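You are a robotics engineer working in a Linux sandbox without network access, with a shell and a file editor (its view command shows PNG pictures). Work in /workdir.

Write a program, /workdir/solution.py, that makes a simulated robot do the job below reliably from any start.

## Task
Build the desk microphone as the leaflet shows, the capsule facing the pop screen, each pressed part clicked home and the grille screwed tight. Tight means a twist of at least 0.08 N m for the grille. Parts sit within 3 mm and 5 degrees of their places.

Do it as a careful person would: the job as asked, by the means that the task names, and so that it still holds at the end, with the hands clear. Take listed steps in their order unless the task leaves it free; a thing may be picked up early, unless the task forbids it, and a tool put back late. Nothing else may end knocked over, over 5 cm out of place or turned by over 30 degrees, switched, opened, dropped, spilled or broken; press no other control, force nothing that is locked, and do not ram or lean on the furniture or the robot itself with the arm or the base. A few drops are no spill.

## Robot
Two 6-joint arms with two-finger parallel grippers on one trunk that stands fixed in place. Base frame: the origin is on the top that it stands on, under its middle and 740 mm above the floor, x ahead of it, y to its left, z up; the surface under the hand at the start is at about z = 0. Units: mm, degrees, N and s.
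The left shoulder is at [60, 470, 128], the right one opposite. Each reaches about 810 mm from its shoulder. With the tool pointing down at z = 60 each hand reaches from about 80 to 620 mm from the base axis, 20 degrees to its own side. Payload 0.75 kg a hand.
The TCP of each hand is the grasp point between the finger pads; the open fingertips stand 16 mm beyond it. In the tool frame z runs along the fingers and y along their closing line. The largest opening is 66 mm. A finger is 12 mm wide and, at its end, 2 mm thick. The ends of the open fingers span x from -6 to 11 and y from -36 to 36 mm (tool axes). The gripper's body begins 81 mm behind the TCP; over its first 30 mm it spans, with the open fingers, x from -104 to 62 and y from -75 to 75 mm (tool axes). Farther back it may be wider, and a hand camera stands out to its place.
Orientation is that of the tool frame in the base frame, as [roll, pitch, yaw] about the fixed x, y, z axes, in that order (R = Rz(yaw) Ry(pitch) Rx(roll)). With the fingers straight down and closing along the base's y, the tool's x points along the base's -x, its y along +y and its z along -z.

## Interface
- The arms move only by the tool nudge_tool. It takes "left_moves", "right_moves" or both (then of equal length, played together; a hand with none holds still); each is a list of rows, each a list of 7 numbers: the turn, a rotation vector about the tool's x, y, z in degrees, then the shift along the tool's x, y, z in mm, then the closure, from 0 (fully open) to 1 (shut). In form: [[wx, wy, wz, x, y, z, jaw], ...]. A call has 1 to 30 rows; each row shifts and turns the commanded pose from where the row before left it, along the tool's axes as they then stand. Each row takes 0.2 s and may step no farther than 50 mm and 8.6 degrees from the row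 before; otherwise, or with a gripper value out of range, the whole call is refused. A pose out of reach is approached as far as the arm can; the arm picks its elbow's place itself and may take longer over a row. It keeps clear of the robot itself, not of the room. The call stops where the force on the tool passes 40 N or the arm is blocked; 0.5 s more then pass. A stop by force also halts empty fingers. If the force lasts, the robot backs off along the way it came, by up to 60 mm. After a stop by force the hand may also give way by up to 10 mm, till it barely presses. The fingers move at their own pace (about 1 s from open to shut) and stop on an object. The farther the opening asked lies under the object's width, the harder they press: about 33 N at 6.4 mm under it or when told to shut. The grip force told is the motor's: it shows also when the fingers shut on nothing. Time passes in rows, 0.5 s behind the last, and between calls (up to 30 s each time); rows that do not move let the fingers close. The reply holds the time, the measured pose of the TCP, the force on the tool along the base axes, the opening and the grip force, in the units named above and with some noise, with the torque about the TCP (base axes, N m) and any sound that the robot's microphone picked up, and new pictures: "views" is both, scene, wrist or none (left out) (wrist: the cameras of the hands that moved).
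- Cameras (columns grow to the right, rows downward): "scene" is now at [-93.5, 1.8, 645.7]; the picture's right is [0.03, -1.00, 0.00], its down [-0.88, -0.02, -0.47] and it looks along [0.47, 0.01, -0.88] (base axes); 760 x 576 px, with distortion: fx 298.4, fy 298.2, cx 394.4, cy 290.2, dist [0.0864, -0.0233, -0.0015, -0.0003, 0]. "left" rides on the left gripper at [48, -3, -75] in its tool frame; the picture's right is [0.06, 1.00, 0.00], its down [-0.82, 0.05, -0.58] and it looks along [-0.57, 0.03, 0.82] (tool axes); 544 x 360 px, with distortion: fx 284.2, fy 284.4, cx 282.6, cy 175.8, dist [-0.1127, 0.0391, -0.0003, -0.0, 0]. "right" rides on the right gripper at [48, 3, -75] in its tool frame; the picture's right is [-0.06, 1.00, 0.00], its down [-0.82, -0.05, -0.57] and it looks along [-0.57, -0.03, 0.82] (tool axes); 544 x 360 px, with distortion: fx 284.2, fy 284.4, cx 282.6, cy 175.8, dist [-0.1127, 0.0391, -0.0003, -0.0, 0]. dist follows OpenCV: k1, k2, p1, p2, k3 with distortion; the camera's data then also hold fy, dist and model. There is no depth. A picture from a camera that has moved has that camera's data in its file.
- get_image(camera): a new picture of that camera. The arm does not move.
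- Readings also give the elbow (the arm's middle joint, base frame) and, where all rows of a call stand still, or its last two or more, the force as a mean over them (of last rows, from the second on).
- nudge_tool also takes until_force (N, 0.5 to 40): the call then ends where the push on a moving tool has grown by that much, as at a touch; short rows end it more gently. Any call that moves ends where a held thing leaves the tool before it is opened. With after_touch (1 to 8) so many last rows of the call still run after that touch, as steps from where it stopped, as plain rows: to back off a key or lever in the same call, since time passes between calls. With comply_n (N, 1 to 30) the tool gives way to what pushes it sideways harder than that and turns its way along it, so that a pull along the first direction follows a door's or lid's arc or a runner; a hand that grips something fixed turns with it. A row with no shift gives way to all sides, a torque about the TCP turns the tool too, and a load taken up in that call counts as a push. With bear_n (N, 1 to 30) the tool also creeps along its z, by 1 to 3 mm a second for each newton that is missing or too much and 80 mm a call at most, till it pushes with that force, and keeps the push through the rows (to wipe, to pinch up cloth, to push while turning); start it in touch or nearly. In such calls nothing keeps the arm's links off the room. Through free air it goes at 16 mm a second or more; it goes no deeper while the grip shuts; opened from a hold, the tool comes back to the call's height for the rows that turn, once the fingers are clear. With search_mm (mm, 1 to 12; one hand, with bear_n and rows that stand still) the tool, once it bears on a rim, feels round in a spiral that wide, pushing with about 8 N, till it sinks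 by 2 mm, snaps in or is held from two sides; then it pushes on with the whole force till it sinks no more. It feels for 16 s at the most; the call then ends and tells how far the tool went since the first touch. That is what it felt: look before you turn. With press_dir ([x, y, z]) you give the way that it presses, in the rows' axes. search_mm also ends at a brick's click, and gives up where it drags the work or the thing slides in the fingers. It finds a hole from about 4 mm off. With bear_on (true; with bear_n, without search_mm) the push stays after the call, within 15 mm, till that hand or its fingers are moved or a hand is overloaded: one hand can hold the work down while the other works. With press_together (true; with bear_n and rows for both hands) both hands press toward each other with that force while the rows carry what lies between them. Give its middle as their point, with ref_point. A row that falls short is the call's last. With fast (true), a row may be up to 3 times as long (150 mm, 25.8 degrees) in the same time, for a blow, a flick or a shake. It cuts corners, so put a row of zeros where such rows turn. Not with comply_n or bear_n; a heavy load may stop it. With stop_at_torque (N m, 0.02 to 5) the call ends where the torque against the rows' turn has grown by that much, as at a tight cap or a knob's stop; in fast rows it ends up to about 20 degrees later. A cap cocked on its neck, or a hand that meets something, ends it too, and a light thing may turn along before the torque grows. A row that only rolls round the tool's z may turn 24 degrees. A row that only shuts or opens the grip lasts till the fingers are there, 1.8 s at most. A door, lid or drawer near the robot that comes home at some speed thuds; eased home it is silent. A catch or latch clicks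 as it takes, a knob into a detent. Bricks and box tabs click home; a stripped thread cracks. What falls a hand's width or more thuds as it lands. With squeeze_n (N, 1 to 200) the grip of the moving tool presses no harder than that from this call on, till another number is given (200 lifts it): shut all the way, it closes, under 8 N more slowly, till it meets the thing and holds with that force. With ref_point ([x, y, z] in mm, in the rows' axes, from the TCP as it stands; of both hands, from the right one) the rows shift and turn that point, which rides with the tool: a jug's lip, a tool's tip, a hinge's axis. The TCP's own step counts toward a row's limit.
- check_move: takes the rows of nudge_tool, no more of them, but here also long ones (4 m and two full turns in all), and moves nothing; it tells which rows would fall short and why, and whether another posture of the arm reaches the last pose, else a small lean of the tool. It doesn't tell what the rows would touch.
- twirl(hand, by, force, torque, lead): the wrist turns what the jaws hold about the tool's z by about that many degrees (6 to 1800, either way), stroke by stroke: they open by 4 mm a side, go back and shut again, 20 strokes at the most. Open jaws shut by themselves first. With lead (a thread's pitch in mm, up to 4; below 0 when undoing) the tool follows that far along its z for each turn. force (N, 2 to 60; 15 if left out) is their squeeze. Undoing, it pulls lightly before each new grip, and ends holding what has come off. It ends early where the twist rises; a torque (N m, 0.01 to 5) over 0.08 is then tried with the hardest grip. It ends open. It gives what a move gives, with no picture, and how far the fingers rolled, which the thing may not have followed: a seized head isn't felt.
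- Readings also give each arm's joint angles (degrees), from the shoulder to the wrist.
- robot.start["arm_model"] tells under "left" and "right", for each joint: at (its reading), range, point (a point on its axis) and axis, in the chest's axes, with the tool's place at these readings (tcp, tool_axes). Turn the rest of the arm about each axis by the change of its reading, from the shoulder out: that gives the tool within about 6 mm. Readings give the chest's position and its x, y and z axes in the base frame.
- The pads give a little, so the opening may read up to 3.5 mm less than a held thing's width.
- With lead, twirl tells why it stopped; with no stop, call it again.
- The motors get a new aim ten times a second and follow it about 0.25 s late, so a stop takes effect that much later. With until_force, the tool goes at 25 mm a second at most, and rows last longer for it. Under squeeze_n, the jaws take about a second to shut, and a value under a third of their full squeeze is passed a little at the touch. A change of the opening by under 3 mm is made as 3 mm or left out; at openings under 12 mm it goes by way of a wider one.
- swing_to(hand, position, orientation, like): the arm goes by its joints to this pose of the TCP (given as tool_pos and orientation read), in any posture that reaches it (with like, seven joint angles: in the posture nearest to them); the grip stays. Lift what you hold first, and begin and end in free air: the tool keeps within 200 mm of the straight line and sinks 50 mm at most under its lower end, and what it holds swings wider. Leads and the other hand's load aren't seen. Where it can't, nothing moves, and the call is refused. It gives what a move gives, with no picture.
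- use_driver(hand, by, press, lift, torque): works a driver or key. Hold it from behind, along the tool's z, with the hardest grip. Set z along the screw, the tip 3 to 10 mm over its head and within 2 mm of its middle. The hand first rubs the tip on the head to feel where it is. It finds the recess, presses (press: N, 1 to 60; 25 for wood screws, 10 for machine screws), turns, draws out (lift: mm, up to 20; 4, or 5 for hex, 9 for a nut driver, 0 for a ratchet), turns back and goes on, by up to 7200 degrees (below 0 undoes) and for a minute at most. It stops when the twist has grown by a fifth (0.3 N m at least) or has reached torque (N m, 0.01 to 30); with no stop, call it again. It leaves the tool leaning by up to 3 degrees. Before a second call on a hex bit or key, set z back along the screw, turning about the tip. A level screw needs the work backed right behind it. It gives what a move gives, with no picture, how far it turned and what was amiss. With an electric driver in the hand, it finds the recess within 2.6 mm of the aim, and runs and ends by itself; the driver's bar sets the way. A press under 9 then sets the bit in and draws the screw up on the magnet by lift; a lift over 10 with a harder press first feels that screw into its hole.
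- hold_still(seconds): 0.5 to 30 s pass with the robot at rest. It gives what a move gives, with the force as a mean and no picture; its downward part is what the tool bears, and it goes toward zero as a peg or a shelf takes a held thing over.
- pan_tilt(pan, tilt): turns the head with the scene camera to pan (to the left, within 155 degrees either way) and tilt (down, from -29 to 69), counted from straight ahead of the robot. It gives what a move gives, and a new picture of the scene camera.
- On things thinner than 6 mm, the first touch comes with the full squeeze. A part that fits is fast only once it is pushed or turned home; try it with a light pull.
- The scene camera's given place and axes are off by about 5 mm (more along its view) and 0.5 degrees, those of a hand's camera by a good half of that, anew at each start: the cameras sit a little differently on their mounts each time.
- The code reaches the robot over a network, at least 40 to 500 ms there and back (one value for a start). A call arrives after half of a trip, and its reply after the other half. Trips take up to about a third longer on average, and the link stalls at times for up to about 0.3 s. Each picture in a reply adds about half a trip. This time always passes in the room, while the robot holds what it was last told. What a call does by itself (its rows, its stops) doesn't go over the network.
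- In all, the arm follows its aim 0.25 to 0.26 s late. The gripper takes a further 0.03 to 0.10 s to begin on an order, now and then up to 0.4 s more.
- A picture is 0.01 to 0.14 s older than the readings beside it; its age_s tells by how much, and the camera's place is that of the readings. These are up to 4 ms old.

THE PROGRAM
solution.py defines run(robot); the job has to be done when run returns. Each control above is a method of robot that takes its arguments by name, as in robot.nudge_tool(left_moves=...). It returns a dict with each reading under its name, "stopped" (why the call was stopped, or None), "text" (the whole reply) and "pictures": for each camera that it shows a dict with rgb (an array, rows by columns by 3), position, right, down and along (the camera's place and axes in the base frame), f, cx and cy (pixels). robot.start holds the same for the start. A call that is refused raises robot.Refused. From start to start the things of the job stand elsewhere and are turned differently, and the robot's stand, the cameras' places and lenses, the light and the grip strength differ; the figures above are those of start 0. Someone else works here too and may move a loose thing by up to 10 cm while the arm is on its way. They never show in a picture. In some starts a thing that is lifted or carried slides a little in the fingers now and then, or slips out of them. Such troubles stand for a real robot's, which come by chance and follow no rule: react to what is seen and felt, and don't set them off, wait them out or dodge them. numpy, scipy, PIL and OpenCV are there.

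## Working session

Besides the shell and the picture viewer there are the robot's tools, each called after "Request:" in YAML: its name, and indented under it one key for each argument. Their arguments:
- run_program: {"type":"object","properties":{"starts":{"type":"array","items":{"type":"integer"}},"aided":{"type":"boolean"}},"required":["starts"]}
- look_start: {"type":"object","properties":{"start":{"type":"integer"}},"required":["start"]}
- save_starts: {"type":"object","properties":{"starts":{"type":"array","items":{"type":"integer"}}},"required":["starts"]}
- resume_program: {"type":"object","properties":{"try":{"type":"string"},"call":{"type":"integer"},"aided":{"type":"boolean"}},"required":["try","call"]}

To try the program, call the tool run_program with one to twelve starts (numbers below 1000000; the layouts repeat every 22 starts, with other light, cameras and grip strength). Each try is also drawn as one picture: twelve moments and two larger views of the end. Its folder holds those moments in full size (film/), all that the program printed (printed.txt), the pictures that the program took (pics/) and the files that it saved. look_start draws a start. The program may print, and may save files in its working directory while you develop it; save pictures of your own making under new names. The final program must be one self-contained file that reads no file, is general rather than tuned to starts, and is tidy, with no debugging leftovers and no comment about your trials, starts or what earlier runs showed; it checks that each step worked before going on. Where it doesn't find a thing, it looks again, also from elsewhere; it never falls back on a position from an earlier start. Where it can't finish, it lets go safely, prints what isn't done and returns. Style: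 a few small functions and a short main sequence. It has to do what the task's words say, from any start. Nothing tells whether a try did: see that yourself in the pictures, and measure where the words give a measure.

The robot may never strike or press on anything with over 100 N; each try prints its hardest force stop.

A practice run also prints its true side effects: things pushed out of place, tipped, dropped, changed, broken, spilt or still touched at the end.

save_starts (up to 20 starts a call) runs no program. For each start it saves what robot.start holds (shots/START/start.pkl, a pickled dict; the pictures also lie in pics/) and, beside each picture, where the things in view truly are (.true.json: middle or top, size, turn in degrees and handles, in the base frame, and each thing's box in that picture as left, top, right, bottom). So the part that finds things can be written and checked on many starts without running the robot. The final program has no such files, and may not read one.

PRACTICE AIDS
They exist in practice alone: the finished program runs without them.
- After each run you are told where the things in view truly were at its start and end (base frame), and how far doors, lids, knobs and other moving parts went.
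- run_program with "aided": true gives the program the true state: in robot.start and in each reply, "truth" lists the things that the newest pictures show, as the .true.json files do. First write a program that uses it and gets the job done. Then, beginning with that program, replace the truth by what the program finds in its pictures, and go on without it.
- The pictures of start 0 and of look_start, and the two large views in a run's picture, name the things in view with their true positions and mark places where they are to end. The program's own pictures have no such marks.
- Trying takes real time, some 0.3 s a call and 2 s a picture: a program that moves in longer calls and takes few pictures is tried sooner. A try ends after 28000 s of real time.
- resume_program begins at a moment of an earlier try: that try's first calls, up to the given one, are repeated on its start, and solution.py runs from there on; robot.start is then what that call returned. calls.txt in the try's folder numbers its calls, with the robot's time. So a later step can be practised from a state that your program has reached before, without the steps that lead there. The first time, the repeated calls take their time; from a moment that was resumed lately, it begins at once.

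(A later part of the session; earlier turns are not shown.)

View /workdir/tmp/a.png

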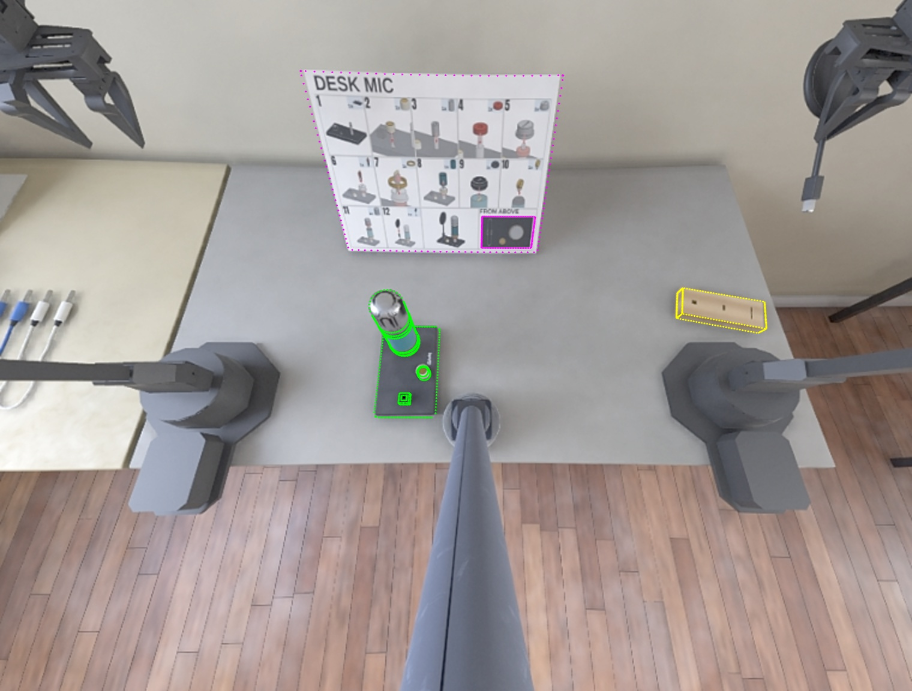

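```bash
cd /workdir; cp -r src tmp/src_024; wc -l src/*; cat src/10_geometry* src/20_shapes* src/40_parts*
```

```text
   80 src/10_geometry.py
  128 src/20_shapes.py
  191 src/30_pictures.py
  179 src/40_parts.py
   57 src/50_belief.py
  226 src/60_arm.py
  192 src/70_bench.py
  251 src/75_finding.py
  118 src/80_plans.py
  165 src/85_steps.py
   83 src/90_main.py
 1670 total
"""Builds the desk microphone from its leaflet.

Things are found by fitting their outlines to the pictures. Every fit also calibrates the arms,
whose readings are some degrees off. Lengths are in mm, angles in degrees, poses are 4 x 4 matrices.
"""
import functools
import itertools
import re
from dataclasses import dataclass

import cv2
import numpy as np
from scipy.sparse.csgraph import dijkstra
from scipy.spatial.transform import Rotation


class Trouble(Exception):
    """A step did not work; the text tells how."""


# ---------------------------------------------------------------- poses

X, Y, Z = np.eye(3)


def unit(v):
    v = np.asarray(v, float)
    return v / np.maximum(np.linalg.norm(v, axis=-1, keepdims=True), 1e-9)


def pose(place=(0, 0, 0), axes=np.eye(3)):
    T = np.eye(4)
    T[:3, :3], T[:3, 3] = axes, place
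    return T


def shift(x=0, y=0, z=0):
    return pose((x, y, z))


def turn(axis, degrees):
    """The turn about X, Y or Z; an array of angles gives an array of poses."""
    i, j = (np.argmax(axis) + np.array([1, 2])) % 3
    a = np.radians(degrees)
    T = np.zeros(np.shape(a) + (4, 4)) + np.eye(4)
    T[..., i, i], T[..., i, j], T[..., j, i], T[..., j, j] = np.cos(a), -np.sin(a), np.sin(a), np.cos(a)
    return T


def twist(v):
    """The pose given by a rotation vector and a shift."""
    return pose(v[3:], Rotation.from_rotvec(v[:3], degrees=True).as_matrix())


def untwist(T):
    return np.r_[Rotation.from_matrix(T[:3, :3]).as_rotvec(degrees=True), T[:3, 3]]


def inv(T):
    return np.linalg.inv(T)


def between(A, B):
    """The twist that leads from A to B, in the axes of A."""
    return untwist(inv(A) @ B)


def apply(T, points):
    return np.asarray(points) @ np.swapaxes(T[..., :3, :3], -1, -2) + T[..., None, :3, 3]


def heading(v):
    return np.degrees(np.arctan2(v[1], v[0]))


def lean(T):
    """How far the z axis of a pose is from upright."""
    return np.degrees(np.arccos(np.clip(T[..., 2, 2], -1, 1)))


# ---------------------------------------------------------------- shapes

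class Solid:
    """A cylinder (size: diameter) or a box (size: two sides) that reaches from z0 to z1 in its frame.

    bevel rounds its edges, bore opens a round hole in its top, and with z0 = z1 it is a mere mark on a
    surface. weight, crease and base tell how well its outline, its inner edges and its lower edge show.
    """

    def __init__(self, size, z0, z1, frame=np.eye(4), bevel=0.4, bore=0, weight=1.0, crease=1.0, base=1.0):
        self.round = np.isscalar(size)
        self.half = np.r_[np.broadcast_to(size, 2), z1 - z0] / 2
        self.frame = frame @ shift(z=(z0 + z1) / 2)
        self.mark = z0 == z1
        self.bevel = 0 if self.mark else bevel
        self.bore, self.weight, self.crease, self.base = bore, weight, crease, base
        self.edges = self.rims() if self.round else self.box_edges()

    def moved(self, T):
        twin = object.__new__(Solid)
        twin.__dict__ = dict(self.__dict__, frame=T @ self.frame)
        return twin

    @staticmethod
    def spots(half):
        """Evenly spread places along an edge."""
        n = int(np.clip(round(half / 1.2), 3, 30))
        return half * np.linspace(-1, 1, 2 * n + 1)[1::2, None]

    @staticmethod
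    def pack(edges):
        """Rows of points, tangents and the normals of the two faces that meet there."""
        return np.concatenate([np.stack(np.broadcast_arrays(*edge)) for edge in edges], 1)

    def rims(self):
        r, _, h = self.half - self.bevel
        out = turn(Z, np.linspace(0, 360, 12 + 2 * int(r), endpoint=False))[:, :3, 0]
        along = np.cross(Z, out)
        edges = [(r * out + up * h * Z, along, up * Z, out) for up in ((1,) if self.mark else (1, -1))]
        if self.bore:
            edges.append((self.bore / 2 * out + h * Z, along, Z, unit(Z - out)))
        return self.pack(edges)

    def box_edges(self):
        h, E = self.half - self.bevel, np.eye(3)
        return self.pack([(self.spots(h[i]) * E[i] + a * h[j] * E[j] + b * h[k] * E[k], E[i], b * E[k], a * E[j])
                          for i, j, k in ((0, 1, 2), (1, 0, 2), (2, 0, 1)) for a in (1, -1) for b in (1, -1)
                          if not self.mark or (k == 2 and b == 1)])

    def corners(self):
        """Points that span the solid, in its frame."""
        if self.round:
            return np.vstack([turn(Z, np.arange(0, 360, 30))[:, :3, :3] @ (self.half * [1, 0, up]) for up in (1, -1)])
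        return self.half * np.array(list(itertools.product((1, -1), repeat=3)))

    def limbs(self, eye):
        """The two lines where the side of a cylinder turns away from the eye."""
        r, _, h = self.half - self.bevel
        wide = np.degrees(np.arccos(self.half[0] / max(np.hypot(*eye[:2]), self.half[0])))
        return self.pack([(r * out + self.spots(0.9 * h) * Z, Z, out, out)
                          for out in turn(Z, heading(eye) + np.array([wide, -wide]))[:, :3, 0]])

    def outline(self, eye):
        """Points on the edges as the eye sees them, with their tangents and weights."""
        eye = (eye - self.frame[:3, 3]) @ self.frame[:3, :3]
        p, t, a, b = np.hstack([self.edges, self.limbs(eye)]) if self.round and not self.mark else self.edges
        sight = unit(eye - p)
        fa, fb = (a * sight).sum(1), (b * sight).sum(1)
        limb, crease = (a == b).all(1), (fa > 0) & (fb > 0)
        bulge = np.where((crease | limb)[:, None], a + b, a * abs(fb)[:, None] + b * abs(fa)[:, None])
        w = np.where(crease, self.crease * np.clip(4 * np.minimum(fa, fb), 0, 1), (fa > 0) | (fb > 0))
        w = np.where(limb, np.clip(4 * np.hypot(sight[:, 0], sight[:, 1]) - 0.4, 0, 1), w)
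        w = (fa > 0.15) if self.mark else w * np.where(a[:, 2] < 0, self.base, 1)
        return apply(self.frame, p + self.bevel * unit(bulge)), t @ self.frame[:3, :3].T, self.weight * w

    def hides(self, points, eye, grow=-0.4):
        """Which of the points lie behind this solid."""
        if self.mark:
            return np.zeros(len(points), bool)
        o, d = (eye - self.frame[:3, 3]) @ self.frame[:3, :3], (points - eye) @ self.frame[:3, :3] + 1e-9
        h = self.half + grow
        ends = np.sort([(-h - o) / d, (h - o) / d], 0)
        near, far = ends[0].max(1), ends[1].min(1)
        if self.round:
            a, b = (d[:, :2] ** 2).sum(1), d[:, :2] @ o[:2]
            root = np.sqrt(np.maximum(b * b - a * (o[:2] @ o[:2] - h[0] ** 2), 0))
            near, far = np.maximum(near, (-b - root) / a), np.minimum(far, (-b + root) / a)
        entry, end = (np.linalg.norm(o[:2] + d[:, :2] * k, axis=1) for k in (near[:, None], 1))
        return (near < far) & (near < 1) & (far > 0) & (np.maximum(entry, end) >= self.bore / 2 - grow * (self.bore > 0))

    def distance(self, points):
        """Signed distance of points from this solid."""
        p = abs((points - self.frame[:3, 3]) @ self.frame[:3, :3])
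        if self.round:
            p = np.stack([np.hypot(p[..., 0], p[..., 1]), p[..., 2]], -1)
        p = p - self.half[-p.shape[-1]:]
        return np.linalg.norm(np.maximum(p, 0), axis=-1) + np.minimum(p.max(-1), 0)


class Wire:
    """Straight edges that always show, each given by its ends."""

    def __init__(self, lines):
        self.points = np.concatenate([np.linspace(a, b, 18)[1:-1] for a, b in lines])
        self.tangents = np.repeat([unit(b - a) for a, b in lines], 16, 0)

    def outline(self, eye):
        return self.points, self.tangents, np.ones(len(self.points))

    def hides(self, points, eye):
        return np.zeros(len(points), bool)


def moved(shape, T):
    return [solid.moved(T) for solid in shape]


def outline(shape, eye):
    """The edges of a list of solids; what they hide of each other has no weight."""
    lines = [solid.outline(eye) for solid in shape]
    owner = np.repeat(np.arange(len(shape)), [len(line[0]) for line in lines])
    p, t, w = (np.concatenate(column) for column in zip(*lines))
    p, t, w, owner = p[w > 0], t[w > 0], w[w > 0], owner[w > 0]
    for k, solid in enumerate(shape):
        w = w * ((owner == k) | ~solid.hides(p, eye))
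    return p, t, w


# ---------------------------------------------------------------- the things of the job

PAD = np.array([3.0, 0, 9])  # the middle of the finger pads in the tool frame
TIP = np.array([4.5, 0, 12.3])  # where they take hold of something that lies flat
END = np.array([4.4, 0, 16])  # the end of the shut fingers
WIDEST, SPARE = 66, 16  # how far the fingers open, and how much wider than a part
ANY_TURN = np.arange(0, 360, 15)
HALF_TURN = np.array([0, 180])
ANY_SIDE = range(0, 180, 15)
UPRIGHT, SLANTED, FLAT = (0, 15, -15, 30, -30), (45, -45, 55, -55), (65, -65, 75, -75, 90, -90)
POST, SHAFT, SOCKET = shift(35, 0), shift(-12, -32), shift(-60, 0)
PLATE = 18  # the height of the foot's plate


@dataclass(eq=False)
class Grasp:
    pose: np.ndarray  # of the tool, in the frame of the part
    width: float
    cost: float = 0

    @property
    def opening(self):
        return min(self.width + SPARE, WIDEST) if self.width else 0


def pinches(lowest, width, tilts=UPRIGHT, sides=(0,), frame=np.eye(4), cost=0, at=PAD):
    """Grasps across a part's axis whose fingertips stay above lowest."""
    return [Grasp(frame @ shift(z=lowest + 7 * np.cos(np.radians(t)) + 6.5 * abs(np.sin(np.radians(t))))
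                  @ turn(Z, side) @ turn(Y, 180 + t) @ shift(*-at), width, cost + (abs(t) - abs(tilts[0])) / 25)
            for side in sides for t in tilts]


def rim_pinches(tilts, rolls=(0,)):
    """Grasps across the capsule's disc, which lies flat at first."""
    return [Grasp(shift(z=28.8) @ turn(X, roll) @ turn(Y, 180 + way * t) @ shift(*-TIP), 32)
            for t in tilts for roll in rolls for way in (1, -1)]


def overturned(height):
    return shift(z=height) @ turn(X, 180)


@dataclass(eq=False)
class Thing:
    """Something on the bench. Its frame has z up, as it stands in the finished microphone."""
    name: str
    shape: list
    turns: np.ndarray  # the turns about z that leave it the same
    tint: tuple  # how much lighter, redder and bluer than the table it looks, and how patchy
    tips: tuple = (0,)  # by how much it can be tipped over and rest on the table, the usual way first
    seat: np.ndarray = None  # its pose on the foot
    depth: float = 0  # how far it slides onto its seat
    above: float = 0  # how much higher it has to pass on its way there
    clicks: bool = False
    screws: bool = False
    grasps: list = ()  # for putting it in place
    spare: list = ()  # for turning it over
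    squeeze: float = 200
    play: float = 4  # how far above its seat it may stand until it is pressed or screwed home
    berth: np.ndarray = None  # its pose in the rack, if it comes there
    slot: tuple = ()  # the height and the length of the slot in its top
    grain: list = ()  # lines that its reflections run along

    # what is found out about it
    home: bool = False  # whether it was heard to click or felt to be tight
    fitted: tuple = ()  # the solids of the parts that it bears
    laid: tuple = ()  # the tip in which it was laid down
    astray: bool = False  # whether it may have fallen, any way up
    not_at: tuple = ()  # places where it only seemed to be
    views: tuple = ()  # the tool poses from which it was looked at
    score: float = 0  # how well it showed from the head
    rest: np.ndarray = None  # its pose relative to its spot
    spot: object = None  # x, y, yaw, and how far it is raised and leans

    def pose(self):
        x, y, yaw, z, *leaning = self.spot.value
        return shift(x, y, z) @ turn(Z, yaw) @ twist([*leaning, 0, 0, 0, 0]) @ self.rest

    def solids(self):
        return [*self.shape, *self.fitted]

    def points(self):
        return np.vstack([apply(solid.frame, solid.corners()) for solid in self.shape])

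    def middle(self):
        return apply(self.pose(), self.points()).mean(0)

    def fit(self, picture, prior, covariance, cover, tries=40):
        """As Picture.fit, with the turn taken from the slot where there is one."""
        quality, T, covariance = picture.fit(self.solids(), prior, covariance, cover, tries)
        if self.slot:
            T = T @ turn(Z, picture.slot_turn(T @ shift(z=self.slot[0]), self.slot[1], cover))
        return quality, T, covariance

    def plainness(self):
        """A key to sort by: colourful things are easier to find than grey ones, and large ones than small ones."""
        return np.abs(self.tint[:3]).sum() < 0.4, -np.ptp(self.points(), axis=0).prod()

    def turn_shows(self, tip):
        """Whether its turn about its own axis is known well enough when it is tipped over by so much."""
        return tip < 30 or 0 not in self.tips or len(self.turns) > 2

    def resting(self, tip):
        """Its pose on the table, tipped over by so much, with its middle over the origin."""
        points = apply(turn(Y, tip), self.points())
        return shift(-(points[:, 0].min() + points[:, 0].max()) / 2, 0, -points[:, 2].min() * (tip != 0)) @ turn(Y, tip)


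def make_foot():
    return Thing('foot', [
        Solid((180.3, 110.3), 2.2, 19, bevel=5, crease=0), Solid(12, 19, 59.7, POST, weight=0.5, base=0),
        Solid((8.1, 8.1), 59.7, 73.7, POST, base=0), Solid(10.9, 19, 20.3, SHAFT, weight=0.5),
        Solid(5.9, 20.3, 29, SHAFT, weight=0.5, base=0), Solid((18.1, 18.1), 19, 33.6, SOCKET, weight=0.7, base=0.3),
        Solid((9.2, 9.2), 33.6, 33.6, SOCKET)], np.array([0]), (-0.75, -0.05, 0.1, 0.2))


def make_rack():
    return Thing('rack', [Solid((150, 60), 0, 20)], HALF_TURN, (-0.2, 0.2, -0.25, 0.25))


def make_leaflet():
    sheet = shift(0, -96) @ turn(X, -27)
    return Thing('leaflet', [Solid((420, 4), 0, 297, sheet, crease=0),
                             Solid((110, 68), 2, 2, sheet @ shift(140, 0, 44) @ turn(X, 90), weight=0.5)],
                 np.array([0]), (0.1, 0, 0, 0.6))


def make_parts():
    """The parts in the order of the leaflet."""
    disc, ring = shift(z=28.8) @ turn(Y, 90), shift(z=159.4) @ turn(Y, 90)
    return [
        Thing('gain knob', [Solid(22.5, 0, 17.4, crease=0), Solid(18.3, 17.4, 17.4)],
              ANY_TURN, (-0.05, 0.1, -0.3, 0.25), (0, 90, 180), SHAFT @ shift(z=20.2), depth=9, clicks=True,
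              grasps=pinches(3, 23),
              spare=pinches(1.5, 23, SLANTED + FLAT) + pinches(1.5, 23, SLANTED, frame=overturned(17.4))),
        Thing('stem tube', [Solid(22, 0, 29.6, bore=13.1)],
              ANY_TURN, (-0.35, 0, 0, 0.3), (0, 90), POST @ shift(z=18), depth=56,
              grasps=pinches(10, 22), spare=pinches(9, 22, SLANTED + FLAT)),
        Thing('rubber damper', [Solid(38, 0, 12.2, bore=13.1)],
              ANY_TURN, (-0.45, 0.75, -0.1, 0.3), (0, 90), POST @ shift(z=47.3), depth=26.7, squeeze=11,
              grasps=pinches(1.5, 38), spare=pinches(1.5, 38, SLANTED + FLAT)),
        Thing('bottom cup', [Solid(49.9, 0, 7.8), Solid(43, 7.8, 24.5, base=0.3), Solid(39.9, 26, 26),
                             Solid((2.3, 27), 24.7, 24.7, weight=2.5)],
              HALF_TURN, (-0.1, -0.03, 0.04, 0.25), (0, 101, 180), POST @ shift(z=60), depth=14, clicks=True,
              slot=(25.4, 27), grasps=pinches(10, 43, sides=ANY_SIDE),
              spare=pinches(9.5, 43, SLANTED + FLAT, ANY_SIDE) + pinches(12, 50, SLANTED, ANY_SIDE, overturned(26))),
        Thing('circuit board', [Solid((1.6, 26), 0, 62, bevel=0.2, crease=0.3),
                                Solid((11.7, 17.7), 35.7, 54, crease=0.5)],
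              HALF_TURN, (-0.6, 0.4, -0.2, 0.3), (88,), POST @ shift(z=78), depth=8, clicks=True, play=3,
              berth=shift(-55, 0, 6.2),
              grasps=pinches(38, 26, UPRIGHT + SLANTED + FLAT, at=TIP) + pinches(39, 12, sides=(90,), cost=6)),
        Thing('brass band', [Solid(53.1, 0, 10.3, bore=44)],
              ANY_TURN, (-0.5, 0.08, -0.25, 0.25), (0, 90), POST @ shift(z=68), depth=18, above=56,
              grasps=pinches(1.5, 53), spare=pinches(1.5, 53, SLANTED + FLAT)),
        Thing('body sleeve', [Solid(49.9, 0, 63.5, bore=43.9)],
              ANY_TURN, (-0.8, -0.6, 0.13, 0.5), (0, 90), POST @ shift(z=78), depth=8, above=56,
              grasps=pinches(38, 50), spare=pinches(26, 50, SLANTED + FLAT)),
        Thing('capsule deck', [Solid(43, 0, 6.5, weight=0.3), Solid(50.3, 6.5, 16), Solid(41.7, 16, 23.3, base=0.3),
                               Solid((4.8, 13), 23, 23, weight=5)],
              HALF_TURN, (-1.05, 0, 0.07, 0.25), (0, 90, 180), POST @ shift(z=135), depth=7, clicks=True,
              slot=(23, 15), grasps=pinches(7, 50, sides=ANY_SIDE),
              spare=pinches(4, 50, SLANTED + FLAT, ANY_SIDE) + pinches(4, 50, SLANTED, ANY_SIDE, overturned(23.3))),
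        Thing('capsule', [Solid(31.8, -6.1, 6.1, disc, crease=0.5), Solid((11.9, 17.9), 7.1, 13.8, crease=0.5),
                          Solid((4.2, 12), 0, 7.1, crease=0.5), Solid(24.6, 6.1, 6.1, disc, weight=0.5),
                          Solid(24.6, 6.1, 6.1, disc @ turn(Y, 180), weight=0.5)],
              HALF_TURN, (-0.25, 0.15, -0.55, 0.3), (90,), POST @ shift(z=151.3), depth=7, clicks=True,
              grasps=rim_pinches((45, 60, 75)), spare=rim_pinches((75, 90, 105, 120), (0, 25, -25, 50, -50))),
        Thing('grille', [Solid(50, -13.2, 0, turn(X, 180), bore=42), Solid(49, 1, 65, bevel=14.5, crease=0, base=0)],
              ANY_TURN, (-0.2, 0, 0.03, 0.45), (90, 0), POST @ shift(z=151), depth=10, above=38, screws=True, play=6.5,
              grain=[Wire(apply(turn(Z, ANY_TURN[::2]), [[24.5, 0, 18], [24.5, 0, 54]]))],
              grasps=pinches(24, 49, UPRIGHT + SLANTED + FLAT)),
        Thing('pop screen', [Solid((8, 8), 0, 14), Solid((13.8, 13.8), 14, 43.6, crease=0.4),
                             Solid(6.9, 43.6, 114, base=0), Solid(92.5, -4.5, 4.5, ring, bevel=4.5, crease=0)],
              HALF_TURN, (-0.8, -0.03, 0.1, 0.3), (91,), SOCKET @ shift(z=19.6), depth=14, clicks=True,
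              berth=shift(50, 0, 6.2),
              grasps=pinches(26, 14, SLANTED + FLAT, (0, 90)) + pinches(26, 14, SLANTED + FLAT, cost=3, at=TIP)
              + [grasp for z in (47, 67, 87) for grasp in pinches(z, 7, SLANTED + FLAT, ANY_SIDE, cost=z / 20)])]
```

```bash
cd /workdir; cat src/80_plans* src/90_main*
```

```text
# ---------------------------------------------------------------- choosing grasps

BACK_OFF = 45  # how far behind a grasp the hand stops to look
HOVER = 18  # how far above everything a part is brought over its seat


def own_room(part, grasp):
    """The gap between a part and the body of the hand that holds it."""
    return min((solid.distance(apply(grasp.pose, HAND_BALLS[:, :3])) - HAND_BALLS[:, 3]).min() for solid in part.shape)


def holds(bench, part, T, grasps, lift=25, support=None):
    """The ways to hold a part at T, coming from behind and going up by lift: {(arm, grasp): [(cost, tool), ...]}."""
    found = {}
    for arm, grasp in itertools.product(bench.arms, [grasp for grasp in grasps if own_room(part, grasp) > 6]):
        for tool in T @ turn(Z, part.turns) @ grasp.pose:
            if tool[2, 2] < 0.1 and np.linalg.norm(tool[:3, 3] - HAND * tool[:3, 2] - arm.shoulder) < 610:
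                found.setdefault((arm, grasp.opening), []).append((grasp, tool))
    ways = {}
    for (arm, opening), options in found.items():
        tools = np.array([tool for _, tool in options])
        joints = arm.solve(np.array([tools, tools @ shift(z=-BACK_OFF), shift(z=lift) @ tools]))
        cost = arm.strain(joints).max(0) + np.where(np.ptp(joints, axis=0).max(-1) < 40, 0, np.inf)
        cost += 12 * np.maximum((tools @ arm.mount)[:, 2, 2] + 0.4, 0)  # a camera that looks up misses the table
        which = np.isfinite(cost)
        touch = bench.clearance(arm, joints[:, which], opening, skip=[part]).min(0)
        room = bench.clearance(arm, joints[:, which], opening, skip=[part, support], tips=20).min(0)
        cost[which] += np.where(touch > -0.5, 16 * np.maximum(1 - room / 22, 0) ** 3, np.inf)
        for k in np.argsort(cost)[:np.isfinite(cost).sum()]:
            ways.setdefault((arm, options[k][0]), []).append((cost[k], tools[k]))
    return ways


@dataclass
class Carry:
    cost: float
    arm: Arm
    grasp: Grasp
    start: np.ndarray  # the tool's pose at the pick
    goal: np.ndarray  # and where it lets go
    tip: float = None  # how the part is to rest on the table; None: it goes to its seat


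def carries(starts, goals, tip=None):
    """The ways for one hand to get from the starts to the goals, the easiest first."""
    found = []
    for arm, grasp in [key for key in starts if key in goals]:
        for (a, start), (b, goal) in itertools.product(starts[arm, grasp][:4], goals[arm, grasp][:3]):
            swing = abs(arm.solve(start) - arm.solve(goal)).max() / 200
            found.append(Carry(grasp.cost * (tip is None) + a + b + swing, arm, grasp, start, goal, tip))
    return sorted(found, key=lambda carry: carry.cost)


def permitted(bench, arm, tool):
    """Whether the robot lets the hand come to this pose, and a little beyond, without meeting its own body."""
    bench.park(bench.other(arm))
    around = arm.solve(np.array([shift(x, y) @ tool for x, y in ((4, 0), (0, 4), (-4, 0), (0, -4))]))
    stops = arm.joints, drawn_in(arm.joints), drawn_in(around[0]), around[0]
    path = np.vstack([*(np.linspace(a, b, 8)[1:] for a, b in zip(stops, stops[1:])), around])
    return max(arm.barred(path), default=0) < 0.85


def first_permitted(bench, ways):
    known = {}
    for way in itertools.takewhile(lambda _: len(known) < 120, ways):
        for tool in (way.start, way.goal):
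            if (way.arm, tool.tobytes()) not in known:
                known[way.arm, tool.tobytes()] = permitted(bench, way.arm, tool)
            if not known[way.arm, tool.tobytes()]:
                break
        else:
            return way
    return None


def free_places(bench, part, tip):
    """Poses on the table, well clear of all else, where a part could be laid: the handiest first."""
    rest, solids = part.resting(tip), bench.fixed() + bench.solids([part])
    yaws = (0,) if tip in (0, 180) else range(0, 360, 30)
    spots = np.array(list(itertools.product(range(60, 361, 20), range(-320, 321, 20), [15])))
    room = np.min([solid.distance(spots) for solid in solids], 0)
    merit, places = np.minimum(room, 90) - np.linalg.norm(spots - [220, 0, 0], axis=1) / 8, []
    while len(places) < 8 * len(yaws) and merit.max() > -np.inf:
        spot = spots[merit.argmax()]
        merit[np.linalg.norm(spots - spot, axis=1) < 70] = -np.inf
        places += [shift(*spot[:2]) @ turn(Z, yaw) @ rest for yaw in yaws]
    return [T for T in places if min(solid.distance(apply(T, part.points())).min() for solid in solids) > 15]


def plan(bench, part, to_seat=True):
    """The next carry: straight to the seat, else to a place on the table from which the seat is easier to reach."""
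    holder = bench.holder()
    if holder:
        seating = [Grasp(inv(holder.held), holder.width)]
        starts = {(holder, seating[0]): [(0, holder.tool())]}
    else:
        seating = part.grasps
        starts = holds(bench, part, part.pose(), [*part.grasps, *part.spare], support=bench.rack)
    seats = holds(bench, part, bench.foot.pose() @ part.seat, seating, part.depth + part.above + HOVER, bench.foot)
    best = first_permitted(bench, carries(starts, seats)) if to_seat and part.turn_shows(lean(part.pose())) else None
    if best and best.cost < 9:
        return best
    relays = []
    for tip in sorted(part.tips):
        for T in free_places(bench, part, tip):
            there = holds(bench, part, T, dict.fromkeys(grasp for _, grasp in [*starts, *seats]))
            onward = carries(there, seats) if part.turn_shows(tip) else []
            for way in carries(starts, there, tip)[:4]:
                way.cost += onward[0].cost + 4 if onward else 40 + tip
                relays.append(way)
        if relays and min(way.cost for way in relays) < 40:
            break
    best = first_permitted(bench, sorted(relays + [best] * bool(best), key=lambda way: way.cost))
    if best is None:
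        raise Trouble(f'no hand can take the {part.name} further')
    return best


# ---------------------------------------------------------------- the job

def calibrate(bench, arm):
    """Learns the errors of an arm's readings by looking at the foot from three sides."""
    foot, seen = bench.foot, 0
    while seen < 3:
        if len(foot.views) > 7 or not approach(bench, [arm], foot.middle(), 240 if seen else 300, foot, 45):
            raise Trouble(f'the {arm.side} hand does not see the foot')
        if bench.look(arm, foot, needed=0.36):
            seen += 1
        else:
            survey(bench)
    foot.views = ()


def get_ready(bench):
    """Parks the arms, calibrates them and finds all the things."""
    for arm in bench.arms:
        arm.find_mount()
        arm.follow([arm.joints - [0, 12, 0, 0, 0, 0], drawn_in(arm.joints), PARKED])
    survey(bench)
    if bench.foot not in bench.standing:
        raise Trouble('the foot is nowhere to be seen')
    for arm in bench.arms:
        calibrate(bench, arm)
    bench.standing = [bench.foot]
    survey(bench)
    sweep(bench, bench.parts)


def advance(bench, part):
    """Takes a part one carry further; tells whether it is now fast on its seat."""
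    locate(bench, part)
    if not (part.home or bench.seated(part)):
        way = plan(bench, part)
        if not way.arm.load:
            pick(bench, part, way)
        (fit_on if way.tip is None else set_down)(bench, part, way)
    if bench.seated(part) and not part.home:
        if part.clicks:
            push_home(bench, part)
        if part.screws:
            screw_down(bench, part)
        return True
    return part.home


def install(bench, part):
    """Fits one part to the microphone; after a trouble it looks afresh and goes on from there."""
    for _ in range(9):
        try:
            if advance(bench, part):
                return bench.join(part)
        except Trouble as trouble:
            print(f'Trying again: {trouble}.')
            for arm in bench.arms:
                if arm.jaw and not arm.load:
                    arm.relax()
                    arm.grip(WIDEST)
    raise Trouble(f'the {part.name} could not be fitted')


def clear_hands(bench):
    """Lays down what a hand still holds and parks the arms."""
    arm = bench.holder()
    if arm:
        set_down(bench, arm.load, plan(bench, arm.load, to_seat=False))
    for arm in bench.arms:
        bench.park(arm)


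def run(robot):
    bench = Bench(robot)
    try:
        get_ready(bench)
        for part in bench.parts:
            install(bench, part)
    except (Trouble, robot.Refused) as trouble:
        print(f'Stopped: {trouble}. Not fitted:', ', '.join(part.name for part in bench.parts if part in bench.loose))
    try:
        clear_hands(bench)
    except (Trouble, robot.Refused) as trouble:
        print(f'The hands are not clear: {trouble}.')
```

```bash
cd /workdir; cat src/85_steps*
```

```text
# ---------------------------------------------------------------- handling parts

ASIDES = [(0, 0), (0, 0), *(1.2 * turn(Z, np.array([0, 180, 60, 240, 120, 300]))[:, :2, 0])]


def check_hold(bench, arm, picture, sigma=(0.3, 0.7, 0.3, 0.5, 0.2, 0.5)):
    """Fits the held part in the hand's picture, as it was and as if it had slid in the fingers a little or far."""
    prior, cover = inv(arm.mount) @ arm.held, moved(bench.solids(), inv(arm.camera()))
    A = np.column_stack([between(arm.held, shift(*PAD) @ twist(v) @ shift(*-PAD) @ arm.held) for v in np.eye(6)])
    best = 0.15
    for spread in (sigma, (1, 5, 2, 3, 0.4, 3), (3, 20, 6, 8, 0.5, 8)):
        quality, seen, _ = arm.load.fit(picture, prior, A * np.square(spread) @ A.T, cover)
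        if quality > 1.1 * best + 0.03:
            best, arm.held = quality, arm.mount @ seen


def let_go(bench, arm):
    """Opens the hand, backs off and notes where the part was left."""
    arm.relax()
    if arm.load:
        bench.leave(arm.load, arm.tool() @ arm.held)
    arm.load = None
    arm.grip(arm.opening + SPARE)
    arm.line(arm.tool() @ shift(z=-BACK_OFF))
    arm.grip(WIDEST)


def review(bench, arm, part):
    """Looks at the foot and at a part on it; tells whether both are there."""
    picture = arm.picture()
    return bench.look(arm, bench.foot, picture) and bench.look(arm, part, picture)


def pick(bench, part, way):
    """Looks at a part from just behind the grasp, takes it and lifts it."""
    arm, grasp = way.arm, inv(part.pose()) @ way.start
    bench.go(arm, way.start @ shift(z=-BACK_OFF))
    if not bench.look(arm, part):
        raise Trouble(f'the {part.name} is not where it was')
    tool = part.pose() @ grasp
    arm.jaw = 1 - way.grasp.opening / WIDEST
    arm.line(tool @ shift(z=-18))
    arm.settle(tool, tolerance=0.9, away=-tool[:3, 2])
    arm.relax()
    arm.grip(0, squeeze_n=part.squeeze)
    if not max(way.grasp.width - 5, 2) < arm.opening < way.grasp.width + 2.5:
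        arm.grip(max(way.grasp.opening - SPARE, arm.opening))
        let_go(bench, arm)
        part.astray = True
        raise Trouble(f'the fingers missed the {part.name}')
    arm.load, arm.held, arm.width = part, inv(arm.tool()) @ part.pose(), arm.opening
    arm.held = shift(y=-(arm.held @ grasp @ shift(*PAD))[1, 3]) @ arm.held
    bench.standing.remove(part)
    part.astray, part.not_at, part.views = False, (), ()
    check_hold(bench, arm, arm.picture(), (1, 0.7, 2.5, 1, 0.5, 0.7))
    arm.line(shift(z=25) @ arm.tool())


def set_down(bench, part, way):
    """Lays the held part on the table."""
    arm = way.arm
    T = min(way.goal @ inv(way.grasp.pose) @ turn(Z, part.turns),
            key=lambda T: np.linalg.norm(between(T @ inv(arm.held), way.goal)[:3]))
    bench.go(arm, shift(z=25) @ T @ inv(arm.held))
    check_hold(bench, arm, arm.picture())
    arm.settle(shift(z=4) @ T @ inv(arm.held), arm.held[:3, 3], 1.5)
    arm.press(arm.held[:3, 3], 4)
    let_go(bench, arm)
    rest, part.laid, part.score = part.resting(way.tip), (way.tip,), 0
    yaw = heading(T[:3, 2]) if 30 < way.tip < 150 else heading(T[:3, 1]) - 90
    bench.put(part, rest, [*(T[:2, 3] - (turn(Z, yaw) @ rest)[:2, 3]), yaw], [2, 2, 3])


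def fit_on(bench, part, way):
    """Brings the held part over its seat, lowers it and presses it home; where it catches, it aims again."""
    arm, hover = way.arm, part.depth + part.above + HOVER
    seat = bench.seat(part, way.goal @ arm.held)

    def target(height):
        return shift(z=height) @ bench.foot.pose() @ seat @ inv(arm.held)

    def height():
        return (arm.tool() @ arm.held - bench.foot.pose() @ seat)[2, 3]

    def take_aim():
        picture = arm.picture()
        check_hold(bench, arm, picture)
        return bench.look(arm, bench.foot, picture)

    bench.go(arm, target(hover))
    if not take_aim():
        bench.foot.spot.loosen([5, 5, 3, 0, 0, 0])
        raise Trouble('the foot is not where it was')
    arm.line(target(hover - 9))
    caught = part.depth
    for aside in ASIDES:
        arm.line(target(caught + 6), 8)
        take_aim()
        arm.settle(shift(*aside) @ target(caught + 3), arm.held[:3, 3], 0.5)
        arm.press(arm.held[:3, 3], height(), part.play if part.clicks else -np.inf)
        part.home = arm.clicked
        arm.relax()
        bench.foot.spot.loosen([0.3, 0.3, 0.2, 0, 0, 0])
        take_aim()
        if part.home or height() < part.play:
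            let_go(bench, arm)
            if not review(bench, arm, part) and not part.home:
                bench.lose(part)
            return
        caught = part.depth if height() > part.depth - 6 else height()
    arm.line(target(hover))
    raise Trouble(f'the {part.name} does not go onto its seat')


def reach_over(bench, part, grasps):
    """Brings a hand to a seated part in one of the grasps, a look away from it; gives the arm and the tool's pose."""
    tops = holds(bench, part, bench.foot.pose() @ part.seat @ shift(z=part.play / 2), grasps, 0, bench.foot)
    way = first_permitted(bench, carries(tops, tops))
    if way is None:
        raise Trouble(f'no hand reaches the top of the {part.name}')
    grasp = inv(bench.foot.pose()) @ way.start
    bench.go(way.arm, way.start @ shift(z=-BACK_OFF))
    if not review(bench, way.arm, part):
        bench.lose(part)
        raise Trouble(f'the {part.name} is not where it was')
    return way.arm, bench.foot.pose() @ grasp


def push_home(bench, part):
    """Presses a seated part down with the shut fingertips until it clicks."""
    top = shift(z=part.points()[:, 2].max() + 3)
    arm, tool = reach_over(bench, part, [Grasp(top @ turn(Y, 180 + t) @ shift(*-END), 0, abs(t) / 5) for t in UPRIGHT])
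    arm.grip(0)
    arm.line(tool @ shift(z=-12))
    arm.settle(tool, END)
    arm.press(END, 3 + part.play / 2, np.inf)
    part.home = arm.clicked
    arm.relax()
    arm.line(shift(z=20) @ arm.tool())
    arm.grip(WIDEST)
    if not part.home:
        raise Trouble(f'the {part.name} does not click')


def screw_down(bench, part):
    """Turns the seated grille from above until a further try at the full twist gains nothing."""
    arm, tool = reach_over(bench, part, [Grasp(shift(z=48) @ turn(Y, 180), 50)])
    tool = tool @ twist(arm.flange.value)
    arm.line(tool @ shift(z=-18))
    for _ in range(7):
        arm.settle(tool, tolerance=1)
        arm.relax()
        reply = arm.read(bench.robot.twirl(hand=arm.side, by=600, force=25, torque=0.15, lead=1.0))
        tight = 'torque asked for' in str(reply['stopped']) and reply['fingers rolled'] < 10
        arm.slack = np.zeros(6)
        arm.line(tool @ shift(z=-BACK_OFF * tight))
        if tight:
            break
    bench.foot.spot.loosen([4, 4, 5, 0, 0, 0])
    part.spot.loosen([2, 2, 0, 3, 1, 1])
    part.home = tight and review(bench, arm, part) and bench.seated(part)
    if not part.home:
        raise Trouble(f'the {part.name} does not get tight')
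```

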